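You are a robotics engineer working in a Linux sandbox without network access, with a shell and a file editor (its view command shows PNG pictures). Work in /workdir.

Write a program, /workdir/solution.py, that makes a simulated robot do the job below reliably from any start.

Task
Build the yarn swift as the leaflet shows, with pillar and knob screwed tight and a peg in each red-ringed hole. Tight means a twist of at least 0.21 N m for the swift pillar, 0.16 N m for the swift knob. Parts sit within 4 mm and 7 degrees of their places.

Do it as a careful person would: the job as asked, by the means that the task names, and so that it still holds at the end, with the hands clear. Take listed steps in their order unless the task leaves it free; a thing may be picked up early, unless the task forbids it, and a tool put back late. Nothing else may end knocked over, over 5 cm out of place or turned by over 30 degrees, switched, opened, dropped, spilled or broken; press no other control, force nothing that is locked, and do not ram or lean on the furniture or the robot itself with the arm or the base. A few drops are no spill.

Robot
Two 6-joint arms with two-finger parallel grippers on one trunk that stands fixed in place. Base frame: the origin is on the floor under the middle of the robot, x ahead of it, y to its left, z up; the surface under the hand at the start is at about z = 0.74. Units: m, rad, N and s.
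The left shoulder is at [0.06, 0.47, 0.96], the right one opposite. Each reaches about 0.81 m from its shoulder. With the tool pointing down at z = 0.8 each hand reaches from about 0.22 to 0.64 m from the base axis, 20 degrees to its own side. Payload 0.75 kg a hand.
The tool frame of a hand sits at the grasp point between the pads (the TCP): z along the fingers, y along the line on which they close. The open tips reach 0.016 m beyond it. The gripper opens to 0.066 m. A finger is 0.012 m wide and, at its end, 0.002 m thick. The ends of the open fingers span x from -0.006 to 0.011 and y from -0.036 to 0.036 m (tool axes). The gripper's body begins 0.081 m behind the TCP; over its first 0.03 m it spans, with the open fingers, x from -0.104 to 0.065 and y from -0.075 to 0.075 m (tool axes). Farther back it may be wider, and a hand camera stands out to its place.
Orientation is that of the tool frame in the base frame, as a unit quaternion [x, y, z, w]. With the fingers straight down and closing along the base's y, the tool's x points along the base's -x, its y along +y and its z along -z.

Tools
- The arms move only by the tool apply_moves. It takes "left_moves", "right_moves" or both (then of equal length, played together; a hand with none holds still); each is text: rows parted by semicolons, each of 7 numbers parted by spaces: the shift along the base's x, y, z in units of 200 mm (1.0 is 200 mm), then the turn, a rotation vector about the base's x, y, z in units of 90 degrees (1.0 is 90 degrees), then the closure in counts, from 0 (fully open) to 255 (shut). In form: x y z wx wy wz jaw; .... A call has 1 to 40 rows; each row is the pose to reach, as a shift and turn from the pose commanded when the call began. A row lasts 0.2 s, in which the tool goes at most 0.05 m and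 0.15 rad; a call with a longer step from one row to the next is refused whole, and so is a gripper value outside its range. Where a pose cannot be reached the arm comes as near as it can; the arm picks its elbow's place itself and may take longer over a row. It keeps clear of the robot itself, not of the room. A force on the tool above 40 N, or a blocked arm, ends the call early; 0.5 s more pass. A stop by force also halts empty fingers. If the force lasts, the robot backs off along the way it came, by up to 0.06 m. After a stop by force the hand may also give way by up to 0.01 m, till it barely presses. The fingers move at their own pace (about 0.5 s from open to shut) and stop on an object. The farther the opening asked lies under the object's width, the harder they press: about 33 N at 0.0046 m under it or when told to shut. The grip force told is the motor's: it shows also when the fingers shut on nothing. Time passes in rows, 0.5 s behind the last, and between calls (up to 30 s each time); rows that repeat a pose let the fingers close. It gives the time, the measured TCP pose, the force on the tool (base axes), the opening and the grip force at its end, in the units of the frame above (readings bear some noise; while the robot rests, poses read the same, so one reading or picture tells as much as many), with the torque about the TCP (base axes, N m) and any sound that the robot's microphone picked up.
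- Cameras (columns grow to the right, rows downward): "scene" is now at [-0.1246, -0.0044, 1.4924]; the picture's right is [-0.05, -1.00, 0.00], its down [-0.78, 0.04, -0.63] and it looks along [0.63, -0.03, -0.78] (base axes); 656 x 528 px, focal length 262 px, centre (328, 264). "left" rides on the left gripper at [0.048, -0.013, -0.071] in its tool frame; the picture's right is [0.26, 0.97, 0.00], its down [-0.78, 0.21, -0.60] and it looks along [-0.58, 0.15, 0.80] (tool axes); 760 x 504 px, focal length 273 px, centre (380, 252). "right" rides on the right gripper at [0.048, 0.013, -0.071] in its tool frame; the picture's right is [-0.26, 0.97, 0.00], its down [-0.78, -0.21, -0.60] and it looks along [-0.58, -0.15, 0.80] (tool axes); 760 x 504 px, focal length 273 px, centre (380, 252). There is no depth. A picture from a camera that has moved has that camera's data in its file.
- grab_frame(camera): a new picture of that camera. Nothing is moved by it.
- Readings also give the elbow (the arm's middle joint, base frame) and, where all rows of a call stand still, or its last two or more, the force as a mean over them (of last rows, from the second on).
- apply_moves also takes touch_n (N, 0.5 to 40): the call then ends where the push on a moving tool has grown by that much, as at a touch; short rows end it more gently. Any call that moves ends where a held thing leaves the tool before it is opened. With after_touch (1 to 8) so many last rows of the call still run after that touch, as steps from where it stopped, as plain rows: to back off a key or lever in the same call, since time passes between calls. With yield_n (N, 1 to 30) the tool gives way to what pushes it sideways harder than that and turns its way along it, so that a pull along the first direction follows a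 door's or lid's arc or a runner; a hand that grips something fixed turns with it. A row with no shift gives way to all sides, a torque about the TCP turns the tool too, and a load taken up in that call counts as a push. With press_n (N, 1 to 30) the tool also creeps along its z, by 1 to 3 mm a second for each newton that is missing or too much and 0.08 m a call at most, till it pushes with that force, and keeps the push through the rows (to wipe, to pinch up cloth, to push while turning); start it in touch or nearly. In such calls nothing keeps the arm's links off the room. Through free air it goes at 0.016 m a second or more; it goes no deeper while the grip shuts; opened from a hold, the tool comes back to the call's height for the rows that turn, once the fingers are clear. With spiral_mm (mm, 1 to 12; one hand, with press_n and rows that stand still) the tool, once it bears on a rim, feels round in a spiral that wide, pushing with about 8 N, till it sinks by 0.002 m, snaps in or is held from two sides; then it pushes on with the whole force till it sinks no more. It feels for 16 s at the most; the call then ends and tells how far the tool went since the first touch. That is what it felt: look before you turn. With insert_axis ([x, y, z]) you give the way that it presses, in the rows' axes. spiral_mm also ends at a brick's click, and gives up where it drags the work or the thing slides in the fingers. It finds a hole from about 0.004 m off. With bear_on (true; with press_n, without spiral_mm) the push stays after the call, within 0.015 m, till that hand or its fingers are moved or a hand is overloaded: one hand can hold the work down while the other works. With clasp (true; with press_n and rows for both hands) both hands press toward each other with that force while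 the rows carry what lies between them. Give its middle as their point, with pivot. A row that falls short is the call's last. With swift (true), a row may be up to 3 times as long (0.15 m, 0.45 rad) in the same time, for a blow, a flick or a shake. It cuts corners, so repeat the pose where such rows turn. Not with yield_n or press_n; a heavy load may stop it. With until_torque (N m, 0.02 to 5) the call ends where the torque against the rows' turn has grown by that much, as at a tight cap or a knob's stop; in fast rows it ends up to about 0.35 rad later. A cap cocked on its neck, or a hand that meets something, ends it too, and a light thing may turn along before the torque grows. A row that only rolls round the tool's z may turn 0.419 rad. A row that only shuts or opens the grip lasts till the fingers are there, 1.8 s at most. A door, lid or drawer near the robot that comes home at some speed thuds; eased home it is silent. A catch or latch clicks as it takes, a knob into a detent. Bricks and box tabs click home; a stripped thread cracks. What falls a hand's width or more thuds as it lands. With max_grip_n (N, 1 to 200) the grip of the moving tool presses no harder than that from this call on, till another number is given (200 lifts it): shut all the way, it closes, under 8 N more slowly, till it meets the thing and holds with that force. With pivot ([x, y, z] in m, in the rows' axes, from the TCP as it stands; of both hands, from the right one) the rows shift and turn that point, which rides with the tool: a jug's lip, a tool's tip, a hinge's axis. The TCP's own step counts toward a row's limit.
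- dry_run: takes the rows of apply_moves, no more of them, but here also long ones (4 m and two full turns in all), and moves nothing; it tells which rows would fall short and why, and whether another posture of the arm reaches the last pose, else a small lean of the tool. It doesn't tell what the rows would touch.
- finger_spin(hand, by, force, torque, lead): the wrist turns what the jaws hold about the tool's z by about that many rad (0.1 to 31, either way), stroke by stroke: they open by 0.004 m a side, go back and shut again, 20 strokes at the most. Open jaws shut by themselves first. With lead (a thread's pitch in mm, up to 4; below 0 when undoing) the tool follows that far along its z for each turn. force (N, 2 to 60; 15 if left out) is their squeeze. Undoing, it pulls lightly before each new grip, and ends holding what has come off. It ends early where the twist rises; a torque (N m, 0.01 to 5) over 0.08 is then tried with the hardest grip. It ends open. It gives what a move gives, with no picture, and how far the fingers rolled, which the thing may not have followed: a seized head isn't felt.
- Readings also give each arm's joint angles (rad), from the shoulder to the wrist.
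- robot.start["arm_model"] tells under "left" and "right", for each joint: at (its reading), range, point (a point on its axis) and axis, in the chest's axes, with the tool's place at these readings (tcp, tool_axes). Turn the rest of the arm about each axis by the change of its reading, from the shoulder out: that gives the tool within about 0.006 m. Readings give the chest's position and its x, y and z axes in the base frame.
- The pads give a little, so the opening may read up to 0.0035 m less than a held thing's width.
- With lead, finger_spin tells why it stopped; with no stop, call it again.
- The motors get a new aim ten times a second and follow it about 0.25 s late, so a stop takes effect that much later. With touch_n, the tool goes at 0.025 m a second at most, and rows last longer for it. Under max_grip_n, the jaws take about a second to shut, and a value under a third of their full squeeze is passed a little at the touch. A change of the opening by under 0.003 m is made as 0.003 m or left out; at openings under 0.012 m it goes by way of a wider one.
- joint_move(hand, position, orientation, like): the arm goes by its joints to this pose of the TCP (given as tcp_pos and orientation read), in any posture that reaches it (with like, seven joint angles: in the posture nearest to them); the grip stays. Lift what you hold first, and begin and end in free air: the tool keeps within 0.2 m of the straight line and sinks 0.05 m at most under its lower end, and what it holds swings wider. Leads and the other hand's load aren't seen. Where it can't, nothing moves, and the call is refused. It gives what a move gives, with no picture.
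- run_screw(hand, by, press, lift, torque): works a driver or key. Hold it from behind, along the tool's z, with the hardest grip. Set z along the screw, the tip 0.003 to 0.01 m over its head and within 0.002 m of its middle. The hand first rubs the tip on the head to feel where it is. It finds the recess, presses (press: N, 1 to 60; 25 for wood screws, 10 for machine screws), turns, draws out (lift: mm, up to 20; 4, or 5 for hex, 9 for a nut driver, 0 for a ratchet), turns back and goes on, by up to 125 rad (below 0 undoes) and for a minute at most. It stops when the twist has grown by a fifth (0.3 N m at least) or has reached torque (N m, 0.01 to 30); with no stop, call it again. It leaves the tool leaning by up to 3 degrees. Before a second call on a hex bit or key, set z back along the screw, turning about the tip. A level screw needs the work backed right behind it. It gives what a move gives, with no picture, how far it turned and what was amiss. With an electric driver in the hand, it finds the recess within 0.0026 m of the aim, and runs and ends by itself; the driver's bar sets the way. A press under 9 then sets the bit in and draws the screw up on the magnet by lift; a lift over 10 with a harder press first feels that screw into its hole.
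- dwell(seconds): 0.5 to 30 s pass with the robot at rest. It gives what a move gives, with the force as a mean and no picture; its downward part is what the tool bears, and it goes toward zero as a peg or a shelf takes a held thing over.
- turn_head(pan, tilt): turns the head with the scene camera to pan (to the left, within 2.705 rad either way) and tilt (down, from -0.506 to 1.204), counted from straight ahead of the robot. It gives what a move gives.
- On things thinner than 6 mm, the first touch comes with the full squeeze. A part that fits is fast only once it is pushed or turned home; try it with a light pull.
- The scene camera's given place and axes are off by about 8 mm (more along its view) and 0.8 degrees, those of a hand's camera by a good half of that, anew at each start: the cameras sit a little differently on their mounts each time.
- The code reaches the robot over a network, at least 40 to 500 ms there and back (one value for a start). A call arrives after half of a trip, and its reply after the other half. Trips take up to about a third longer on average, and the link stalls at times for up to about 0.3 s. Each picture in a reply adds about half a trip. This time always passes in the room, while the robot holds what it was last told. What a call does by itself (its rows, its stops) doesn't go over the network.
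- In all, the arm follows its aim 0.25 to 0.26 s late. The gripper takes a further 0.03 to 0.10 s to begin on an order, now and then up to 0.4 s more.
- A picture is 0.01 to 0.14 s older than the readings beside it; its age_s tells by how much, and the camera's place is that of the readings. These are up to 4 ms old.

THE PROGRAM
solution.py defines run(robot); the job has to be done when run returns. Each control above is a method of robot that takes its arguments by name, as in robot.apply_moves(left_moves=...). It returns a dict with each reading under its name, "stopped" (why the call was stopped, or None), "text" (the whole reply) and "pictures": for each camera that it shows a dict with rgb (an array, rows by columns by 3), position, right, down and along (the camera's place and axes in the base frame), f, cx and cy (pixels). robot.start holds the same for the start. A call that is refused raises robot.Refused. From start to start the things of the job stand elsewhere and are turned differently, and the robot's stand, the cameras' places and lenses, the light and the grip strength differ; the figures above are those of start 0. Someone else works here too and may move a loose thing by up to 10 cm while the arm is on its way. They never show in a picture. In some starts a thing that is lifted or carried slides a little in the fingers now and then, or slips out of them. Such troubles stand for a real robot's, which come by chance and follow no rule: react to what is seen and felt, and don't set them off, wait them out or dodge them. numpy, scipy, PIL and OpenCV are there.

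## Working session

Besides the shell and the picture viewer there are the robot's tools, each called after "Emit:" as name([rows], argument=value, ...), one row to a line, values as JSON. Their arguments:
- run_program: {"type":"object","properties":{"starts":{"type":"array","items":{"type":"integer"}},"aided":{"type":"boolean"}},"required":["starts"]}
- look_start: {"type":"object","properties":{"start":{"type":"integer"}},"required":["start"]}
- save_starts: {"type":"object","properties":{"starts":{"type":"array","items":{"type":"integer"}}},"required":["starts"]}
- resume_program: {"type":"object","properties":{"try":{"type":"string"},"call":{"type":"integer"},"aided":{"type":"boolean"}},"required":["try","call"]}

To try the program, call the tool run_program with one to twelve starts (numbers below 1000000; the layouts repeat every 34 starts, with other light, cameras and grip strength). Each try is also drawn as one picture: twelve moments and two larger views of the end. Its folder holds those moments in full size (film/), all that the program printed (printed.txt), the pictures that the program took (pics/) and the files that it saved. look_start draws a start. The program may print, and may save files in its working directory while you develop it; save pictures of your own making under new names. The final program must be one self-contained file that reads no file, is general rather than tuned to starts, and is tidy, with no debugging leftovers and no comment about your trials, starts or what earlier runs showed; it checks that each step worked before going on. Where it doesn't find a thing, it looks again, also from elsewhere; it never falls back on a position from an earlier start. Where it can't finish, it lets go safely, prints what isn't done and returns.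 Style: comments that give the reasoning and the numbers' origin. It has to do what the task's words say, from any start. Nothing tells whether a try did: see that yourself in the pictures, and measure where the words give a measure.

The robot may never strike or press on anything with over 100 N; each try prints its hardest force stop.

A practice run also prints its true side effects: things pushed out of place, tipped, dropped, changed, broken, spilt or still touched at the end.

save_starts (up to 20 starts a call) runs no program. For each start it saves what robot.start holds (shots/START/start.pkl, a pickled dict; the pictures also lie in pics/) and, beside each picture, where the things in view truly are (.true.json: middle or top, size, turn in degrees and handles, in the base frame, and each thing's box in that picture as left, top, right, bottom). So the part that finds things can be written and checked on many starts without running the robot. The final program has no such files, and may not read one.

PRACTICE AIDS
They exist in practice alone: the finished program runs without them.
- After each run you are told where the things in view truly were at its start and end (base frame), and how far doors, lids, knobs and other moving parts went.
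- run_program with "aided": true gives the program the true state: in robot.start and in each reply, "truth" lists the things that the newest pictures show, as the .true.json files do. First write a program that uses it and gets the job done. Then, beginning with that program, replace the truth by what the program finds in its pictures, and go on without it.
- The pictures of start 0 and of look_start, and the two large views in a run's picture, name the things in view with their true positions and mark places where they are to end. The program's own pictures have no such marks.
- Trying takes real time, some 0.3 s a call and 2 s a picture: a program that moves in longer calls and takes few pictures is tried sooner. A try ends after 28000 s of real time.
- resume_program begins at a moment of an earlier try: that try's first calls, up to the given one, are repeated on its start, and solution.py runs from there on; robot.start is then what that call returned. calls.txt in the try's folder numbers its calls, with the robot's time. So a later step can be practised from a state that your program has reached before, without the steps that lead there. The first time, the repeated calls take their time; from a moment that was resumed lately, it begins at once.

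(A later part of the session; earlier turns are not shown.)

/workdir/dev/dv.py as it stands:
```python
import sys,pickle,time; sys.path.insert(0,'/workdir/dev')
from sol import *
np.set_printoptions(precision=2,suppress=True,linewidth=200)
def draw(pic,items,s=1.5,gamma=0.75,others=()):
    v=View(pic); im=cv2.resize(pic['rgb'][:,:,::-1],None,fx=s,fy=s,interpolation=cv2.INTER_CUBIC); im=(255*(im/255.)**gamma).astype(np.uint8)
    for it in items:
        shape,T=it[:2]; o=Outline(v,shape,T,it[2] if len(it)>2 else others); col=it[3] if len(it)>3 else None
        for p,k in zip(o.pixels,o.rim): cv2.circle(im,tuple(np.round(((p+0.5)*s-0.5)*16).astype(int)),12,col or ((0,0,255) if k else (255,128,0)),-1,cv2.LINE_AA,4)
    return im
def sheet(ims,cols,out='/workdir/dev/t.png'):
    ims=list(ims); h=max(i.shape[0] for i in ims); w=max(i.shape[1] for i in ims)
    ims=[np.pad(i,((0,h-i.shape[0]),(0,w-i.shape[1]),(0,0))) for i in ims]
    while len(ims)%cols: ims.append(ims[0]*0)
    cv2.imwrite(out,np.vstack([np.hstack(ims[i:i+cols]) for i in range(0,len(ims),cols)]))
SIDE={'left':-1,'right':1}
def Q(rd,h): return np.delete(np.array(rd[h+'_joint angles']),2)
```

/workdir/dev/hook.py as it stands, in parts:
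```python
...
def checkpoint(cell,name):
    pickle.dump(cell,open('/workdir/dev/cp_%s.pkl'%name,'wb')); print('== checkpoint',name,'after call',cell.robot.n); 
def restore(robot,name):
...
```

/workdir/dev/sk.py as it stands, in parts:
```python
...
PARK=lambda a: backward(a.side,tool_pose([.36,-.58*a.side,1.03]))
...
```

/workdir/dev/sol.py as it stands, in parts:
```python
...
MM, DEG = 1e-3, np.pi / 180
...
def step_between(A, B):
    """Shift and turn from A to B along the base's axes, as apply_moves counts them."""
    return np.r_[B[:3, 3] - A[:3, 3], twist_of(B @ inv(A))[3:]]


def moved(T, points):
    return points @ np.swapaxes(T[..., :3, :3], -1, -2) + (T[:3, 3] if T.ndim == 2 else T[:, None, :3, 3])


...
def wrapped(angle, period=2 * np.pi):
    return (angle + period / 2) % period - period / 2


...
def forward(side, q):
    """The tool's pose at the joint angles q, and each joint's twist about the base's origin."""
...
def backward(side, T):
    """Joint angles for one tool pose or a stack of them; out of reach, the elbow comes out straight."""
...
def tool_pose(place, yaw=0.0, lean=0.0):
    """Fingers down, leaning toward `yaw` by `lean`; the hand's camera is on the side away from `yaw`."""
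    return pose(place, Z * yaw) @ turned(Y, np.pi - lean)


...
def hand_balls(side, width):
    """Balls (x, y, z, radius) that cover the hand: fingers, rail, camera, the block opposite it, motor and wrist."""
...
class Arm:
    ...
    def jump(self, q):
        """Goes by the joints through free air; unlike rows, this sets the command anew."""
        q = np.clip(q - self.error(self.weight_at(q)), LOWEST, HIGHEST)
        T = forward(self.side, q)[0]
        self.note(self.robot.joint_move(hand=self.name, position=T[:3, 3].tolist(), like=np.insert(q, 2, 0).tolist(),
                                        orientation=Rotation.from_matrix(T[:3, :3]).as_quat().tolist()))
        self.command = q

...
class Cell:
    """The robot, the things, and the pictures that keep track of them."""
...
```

View /workdir/runs/013_start5/film.png

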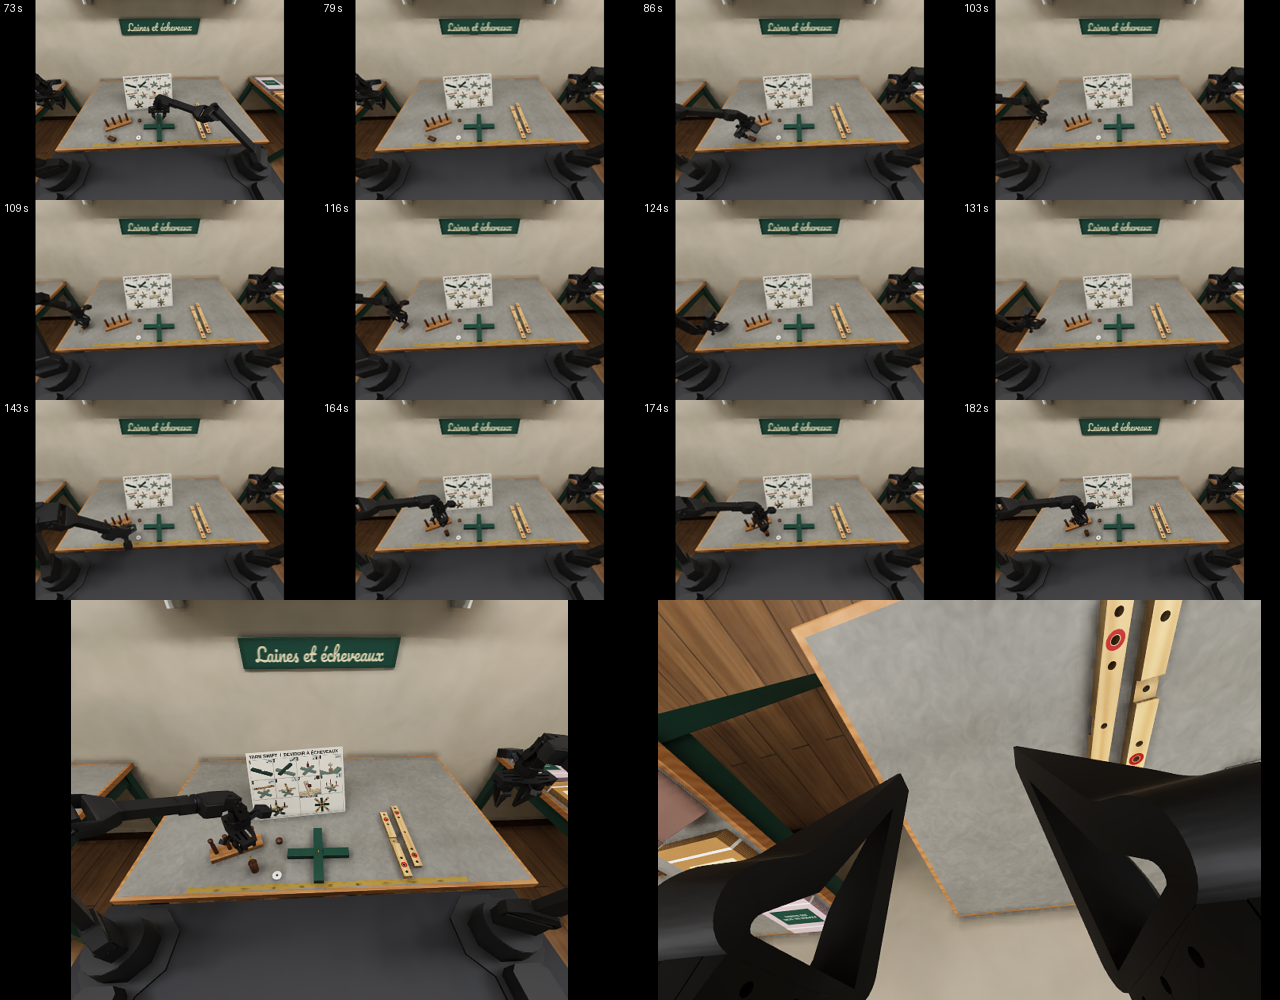

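```bash
cd /workdir; cp solution.py dev/x_pillar.py; cat > solution.py <<'E'
import sys; sys.path.insert(0,'/workdir/dev')
from sk import *
import re
def run(robot):
    c=Cell(robot); L,R=c.arms
    for a in c.arms: a.jump(PARK(a))
    out=[]
    for y in (.05,.25,.47):
      for yaw,lean in ((0,0),(90,0),(160,0),(0,45),(-60,45),(150,-42),(120,-42),(60,45)):
        T=tool_pose([.48,y,.88],yaw*DEG,lean*DEG); q=backward(-1,T)
        if abs(q[3])>np.pi/2: q[3]-=np.pi*np.sign(q[3]); q[4]*=-1; q[5]=wrapped(q[5]+np.pi)
        try: L.jump(q)
        except robot.Refused as e: print('refused',y,yaw,lean,e); continue
        S=forward(-1,L.command)[0]
        for z in (.755,.80,.86):
            rows=[step_between(S,tool_pose([x,y,z],yaw*DEG,lean*DEG))/np.repeat([.2,np.pi/2],3) for x in np.arange(.48,.10,-.01)]
            r=robot.dry_run(left_moves='; '.join(' '.join('%.5f'%v for v in row)+' 0' for row in rows))
            out.append((y,yaw,lean,z,r['text']))
            print(y,yaw,lean,z,r['text'][:230].replace('\n',' / '))
    pickle.dump(out,open('dry.pkl','wb'))
E
```

```text
(no output)
```

Emit:
run_program(starts=[5], aided=true)

```text
start 5: the program ran to its end; ended at 94 s after 98 calls; force stops 0; side effects: none; picture: runs/014_start5/film.png
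truly, at the start (base frame, m): studded swift foot middle [0.387, -0.013, 0.757], turned 89.0 degrees; cross foot middle [0.462, -0.479, 0.751], turned 20.0 degrees; bearing ring middle [0.302, 0.141, 0.744], turned 3.0 degrees; swift arm middle [0.434, -0.327, 0.749], turned 2.0 degrees; swift arm middle [0.472, -0.384, 0.749], turned 0.0 degrees; yarn peg middle [0.4, 0.383, 0.793], turned -68.0 degrees; yarn peg middle [0.419, 0.336, 0.793], turned -68.0 degrees; yarn peg middle [0.437, 0.29, 0.793], turned -68.0 degrees; yarn peg middle [0.456, 0.243, 0.793], turned -68.0 degrees; swift pillar middle [0.306, 0.346, 0.756], turned -113.0 degrees; swift knob middle [0.454, 0.146, 0.752], turned -117.0 degrees; peg block middle [0.428, 0.313, 0.75], turned -68.0 degrees; leaflet middle [0.692, 0.068, 0.873], turned -84.0 degrees
truly, at the end (base frame, m): studded swift foot middle [0.387, -0.013, 0.757], turned 89.0 degrees; cross foot middle [0.462, -0.479, 0.751], turned 20.0 degrees; bearing ring middle [0.302, 0.141, 0.744], turned 3.0 degrees; swift arm middle [0.434, -0.327, 0.749], turned 2.0 degrees; swift arm middle [0.472, -0.384, 0.749], turned 0.0 degrees; yarn peg middle [0.396, 0.403, 0.793], turned -76.0 degrees; yarn peg middle [0.408, 0.354, 0.793], turned -76.0 degrees; yarn peg middle [0.421, 0.306, 0.793], turned -76.0 degrees; yarn peg middle [0.432, 0.257, 0.794], turned -91.0 degrees; swift pillar middle [0.306, 0.346, 0.756], turned -113.0 degrees; swift knob middle [0.454, 0.146, 0.752], turned -117.0 degrees; peg block middle [0.414, 0.331, 0.75], turned -76.0 degrees
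; short by 0.006 m and 0.0 rad; no clear posture reaches the last pose from here)
0.47 -60 45 0.86 left hand would fall short: row 24, 25, 26, 27, 28, 29, 30, 31, 32, 33, 34, 35, 36, 37, 38 (row 24: the arm would meet the robot's body; short by 0.004 m and 0.0 rad; no clear posture reaches the last pose from here)
0.47 150 -42 0.755 left hand would fall short: row 17, 18, 19, 20, 21, 22, 23, 24, 25, 26, 27, 28, 29, 30, 31, 32, 33, 34, 35, 36, 37, 38 (row 17: the arm would meet the robot's body; short by 0.009 m and 0.0 rad; no clear posture reaches the last p
0.47 150 -42 0.8 left hand would fall short: row 17, 18, 19, 20, 21, 22, 23, 24, 25, 26, 27, 28, 29, 30, 31, 32, 33, 34, 35, 36, 37, 38 (row 17: the arm would meet the robot's body; short by 0.008 m and 0.0 rad; no clear posture reaches the last p
0.47 150 -42 0.86 left hand would fall short: row 19, 20, 21, 22, 23, 24, 25, 26, 27, 28, 29, 30, 31, 32, 33, 34, 35, 36, 37, 38 (row 19: the arm would meet the robot's body; short by 0.011 m and 0.0 rad; no clear posture reaches the last pose from
0.47 120 -42 0.755 left hand would fall short: row 21, 22, 23, 24, 25, 26, 27, 28, 29, 30, 31, 32, 33, 34, 35, 36, 37, 38 (row 21: the arm would meet the robot's body; short by 0.004 m and 0.0 rad; no clear posture reaches the last pose from here)
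0.47 120 -42 0.8 left hand would fall short: row 22, 23, 24, 25, 26, 27, 28, 29, 30, 31, 32, 33, 34, 35, 36, 37, 38 (row 22: the arm would meet the robot's body; short by 0.009 m and 0.0 rad; no clear posture reaches the last pose from here)
0.47 120 -42 0.86 left hand would fall short: row 25, 26, 27, 28, 29, 30, 31, 32, 33, 34, 35, 36, 37, 38 (row 25: the arm would meet the robot's body; short by 0.01 m and 0.0 rad; no clear posture reaches the last pose from here)
0.47 60 45 0.755 left hand would fall short: row 20, 21, 22, 23, 24, 25, 26, 27, 28, 29, 30, 31, 32, 33, 34, 35, 36, 37, 38 (row 20: joint 6 at its end (1 is at the shoulder); short by 0.008 m and 0.0 rad; no clear posture reaches the last pose fr
0.47 60 45 0.8 left hand would fall short: row 22, 23, 24, 25, 26, 27, 28, 29, 30, 31, 32, 33, 34, 35, 36, 37, 38 (row 22: the arm would meet the robot's body; short by 0.004 m and 0.0 rad; no clear posture reaches the last pose from here)
0.47 60 45 0.86 left hand would fall short: row 25, 26, 27, 28, 29, 30, 31, 32, 33, 34, 35, 36, 37, 38 (row 25: the arm would meet the robot's body; short by 0.009 m and 0.0 rad; no clear posture reaches the last pose from here)
```

```bash
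cd /workdir/dev; export OMP_NUM_THREADS=1; python3 - <<'E'
from dv import *
import re
out=pickle.load(open('../runs/014_start5/dry.pkl','rb'))
B=hand_balls(-1,.066)
for y,yaw,lean,z,t in out:
    m=re.search(r'\(row (\d+): ([^;]*);',t)
    if not m: print(y,yaw,lean,z,'free'); continue
    x=.48-.01*(int(m[1])-1.5); T=tool_pose([x,y,z],yaw*DEG,lean*DEG); P=moved(T,B[:,:3])
    # distance to a box x<x0,z<z0
    d=lambda x0,z0:(np.hypot(np.maximum(P[:,0]-x0,0),np.maximum(P[:,2]-z0,0))-B[:,3]).min()*1000
    col=(np.hypot(P[:,0]-.06,P[:,1]-.47)-B[:,3]).min()*1000
    print('%.2f %4d %4d %.3f x=%.3f'%(y,yaw,lean,z,x),m[2][-12:],'box %4.0f %4.0f %4.0f col %4.0f'%(d(.16,.74),d(.18,.76),d(.2,.76),col),backward(-1,T))
E
```

```text
0.05    0    0 0.755 x=0.235 robot's body box   65   42   22 col  378 [ 1.18  0.67  1.64 -0.    0.83  1.18]
0.05    0    0 0.800 x=0.195 robot's body box   53   26   25 col  363 [ 1.26  0.54  1.7  -0.    0.9   1.26]
0.05 0 0 0.86 free
0.05   90    0 0.755 x=0.255 robot's body box   56   30   11 col  347 [ 1.14  0.69  1.6  -0.    0.85  2.71]
0.05   90    0 0.800 x=0.235 robot's body box   61   33   25 col  338 [ 1.18  0.58  1.63 -0.    0.93  2.75]
0.05 90 0 0.86 free
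0.05  160    0 0.755 x=0.225 robot's body box   47   20    4 col  361 [ 1.2   0.66  1.66  0.    0.82 -2.29]
0.05  160    0 0.800 x=0.215 robot's body box   62   33   25 col  359 [ 1.22  0.56  1.67  0.    0.92 -2.27]
0.05 160 0 0.86 free
0.05    0   45 0.755 x=0.315 robot's body box   53   26    9 col  388 [ 1.31  0.77  1.71 -1.17  0.83  2.22]
0.05    0   45 0.800 x=0.275 robot's body box   68   46   46 col  371 [ 1.4   0.64  1.77 -1.07  0.92  2.17]
0.05 0 45 0.86 free
0.05  -60   45 0.755 x=0.295 he shoulder) box   62   35   17 col  295 [ 1.07  0.61  2.12 -3.1   0.38  3.12]
0.05  -60   45 0.800 x=0.295 he shoulder) box   93   65   55 col  295 [ 1.07  0.47  2.14 -3.09  0.26  3.1 ]
0.05  -60   45 0.860 x=0.295 he shoulder) box  144  118  107 col  295 [ 1.07  0.3   2.14 -2.97  0.08  2.98]
0.05  150  -42 0.755 x=0.325 robot's body box   23   -5   -7 col  338 [ 1.17  0.65  1.95 -1.76  0.42 -0.85]
0.05  150  -42 0.800 x=0.325 robot's body box   63   39   38 col  338 [ 1.17  0.53  1.97 -1.52  0.42 -1.11]
0.05 150 -42 0.86 free
0.05  120  -42 0.755 x=0.295 he shoulder) box   39   11   -4 col  302 [ 1.07  0.6   2.1  -3.1   0.29 -0.03]
0.05  120  -42 0.800 x=0.295 he shoulder) box   72   45   39 col  302 [ 1.07  0.46  2.12 -3.07  0.17 -0.06]
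0.05  120  -42 0.860 x=0.285 he shoulder) box  124  100   98 col  298 [ 1.09  0.28  2.12 -1.48  0.03 -1.63]
0.05   60   45 0.755 x=0.485 he shoulder) box  231  207  187 col  540 [ 0.99  1.47  0.2  -0.71  1.82  1.98]
0.05   60   45 0.800 x=0.485 he shoulder) box  248  221  203 col  540 [ 0.99  1.4   0.2  -0.72  1.87  1.93]
0.05   60   45 0.860 x=0.485 he shoulder) box  279  251  234 col  540 [ 0.99  1.31  0.2  -0.74  1.94  1.87]
0.25    0    0 0.755 x=0.235 robot's body box   65   42   22 col  213 [ 0.9   0.32  2.37 -0.    0.45  0.9 ]
0.25    0    0 0.800 x=0.195 robot's body box   53   26   25 col  186 [ 1.02  0.12  2.45 -0.    0.58  1.02]
0.25 0 0 0.86 free
0.25   90    0 0.755 x=0.255 robot's body box   56   30   11 col  198 [ 0.85  0.34  2.32 -0.    0.47  2.42]
0.25   90    0 0.800 x=0.235 robot's body box   61   33   25 col  181 [ 0.9   0.17  2.36 -0.    0.61  2.47]
0.25 90 0 0.86 free
0.25  160    0 0.755 x=0.225 robot's body box   47   20    4 col  169 [ 0.93  0.31  2.4   0.    0.43 -2.56]
0.25  160    0 0.800 x=0.215 robot's body box   62   33   25 col  165 [ 0.96  0.14  2.41  0.    0.59 -2.53]
0.25 160 0 0.86 free
0.25    0   45 0.755 x=0.305 robot's body box   45   17    3 col  198 [ 1.13  0.51  2.48 -1.86  0.73  2.94]
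0.25    0   45 0.800 x=0.275 robot's body box   68   46   46 col  187 [ 1.25  0.3   2.55 -1.59  0.74  2.72]
0.25 0 45 0.86 free
0.25  -60   45 0.755 x=0.315 he shoulder) box   80   53   35 col  164 [ 0.49  0.49  2.6   2.55  0.75 -3.1 ]
0.25  -60   45 0.800 x=0.255 robot's body box   73   47   35 col  113 [ 0.67  0.22  2.81  2.71  0.68 -3.07]
0.25  -60   45 0.860 x=0.185 he shoulder) box  104   84   84 col   67 [ 1.06 -0.31  2.94 -3.1   0.28  3.11]
0.25  150  -42 0.755 x=0.485 this posture box  168  145  126 col  300 [0.46 0.59 2.11 2.99 0.3  0.09]
0.25  150  -42 0.800 x=0.485 this posture box  182  156  137 col  300 [0.46 0.46 2.13 2.9  0.18 0.19]
0.25  150  -42 0.860 x=0.485 this posture box  212  184  168 col  300 [0.46 0.29 2.11 1.41 0.04 1.69]
0.25  120  -42 0.755 x=0.285 robot's body box   31    3   -7 col  144 [0.58 0.45 2.67 2.67 0.72 0.01]
0.25  120  -42 0.800 x=0.275 robot's body box   64   39   38 col  136 [0.61 0.2  2.73 2.57 0.55 0.17]
0.25  120  -42 0.860 x=0.225 robot's body box  115   90   88 col   98 [ 0.82 -0.24  2.83  2.42  0.23  0.54]
0.25   60   45 0.755 x=0.275 robot's body box   46   17   10 col  256 [ 1.17  0.66  1.99 -0.67  1.13  2.71]
0.25   60   45 0.800 x=0.255 robot's body box   74   47   35 col  245 [ 1.22  0.51  2.05 -0.61  1.22  2.68]
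0.25 60 45 0.86 free
0.47    0    0 0.755 x=0.235 robot's body box   65   42   22 col  107 [-0.    0.16  2.75 -0.    0.23 -0.  ]
0.47    0    0 0.800 x=0.225 robot's body box   72   44   30 col   97 [-0.   -0.12  2.77 -0.    0.49 -0.  ]
0.47    0    0 0.860 x=0.185 robot's body box  107   85   85 col   57 [-0.   -0.57  2.8  -0.    0.91 -0.  ]
0.47   90    0 0.755 x=0.255 robot's body box   56   30   11 col  117 [-0.    0.18  2.68 -0.    0.27  1.57]
0.47   90    0 0.800 x=0.245 robot's body box   68   40   27 col  107 [-0.   -0.06  2.7  -0.    0.5   1.57]
0.47   90    0 0.860 x=0.215 robot's body box  107   85   85 col   78 [-0.   -0.43  2.72 -0.    0.85  1.57]
0.47  160    0 0.755 x=0.285 robot's body box  101   74   56 col  108 [-0.    0.23  2.58 -0.    0.33  2.79]
0.47  160    0 0.800 x=0.265 robot's body box  102   76   58 col   88 [-0.   -0.01  2.63 -0.    0.52  2.79]
0.47  160    0 0.860 x=0.205 robot's body box  110   86   85 col   31 [-0.   -0.47  2.75 -0.    0.87  2.79]
0.47    0   45 0.755 x=0.325 robot's body box   62   36   17 col   79 [-0.    0.55  2.88 -3.14  1.07 -3.14]
0.47    0   45 0.800 x=0.285 robot's body box   70   46   46 col   39 [-0.    0.23  3.06 -3.14  0.93 -3.14]
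0.47    0   45 0.860 x=0.265 robot's body box  126  106  106 col   19 [-0.   -0.57  3.09 -3.14  0.16 -3.14]
0.47  -60   45 0.755 x=0.295 he shoulder) box   62   35   17 col  134 [-0.64  0.49  2.61  1.42  0.79 -3.09]
0.47  -60   45 0.800 x=0.275 robot's body box   83   55   47 col  114 [-0.7   0.25  2.7   1.21  0.84 -2.89]
0.47  -60   45 0.860 x=0.255 robot's body box  124   96   88 col   95 [-0.78 -0.1   2.74  0.94  1.01 -2.56]
0.47  150  -42 0.755 x=0.325 robot's body box   23   -5   -7 col  118 [-0.42  0.46  2.76  2.26  0.78 -0.09]
0.47  150  -42 0.800 x=0.325 robot's body box   63   39   38 col  118 [-0.42  0.18  2.79  2.02  0.65  0.23]
0.47  150  -42 0.860 x=0.305 robot's body box  118   98   98 col  100 [-0.48 -0.23  2.83  1.44  0.6   0.87]
0.47  120  -42 0.755 x=0.285 robot's body box   31    3   -7 col  125 [-0.63  0.45  2.65  1.42  0.74  0.05]
0.47  120  -42 0.800 x=0.275 robot's body box   64   39   38 col  115 [-0.66  0.21  2.71  1.2   0.79  0.32]
0.47  120  -42 0.860 x=0.245 robot's body box  118   96   90 col   86 [-0.78 -0.16  2.76  0.89  0.99  0.64]
0.47   60   45 0.755 x=0.295 he shoulder) box   62   35   17 col  134 [ 0.64  0.49  2.61 -1.42  0.79  3.09]
0.47   60   45 0.800 x=0.275 robot's body box   83   58   47 col  114 [ 0.7   0.25  2.7  -1.21  0.84  2.89]
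0.47   60   45 0.860 x=0.245 robot's body box  118   92   85 col   85 [ 0.82 -0.12  2.76 -0.92  1.02  2.58]
```

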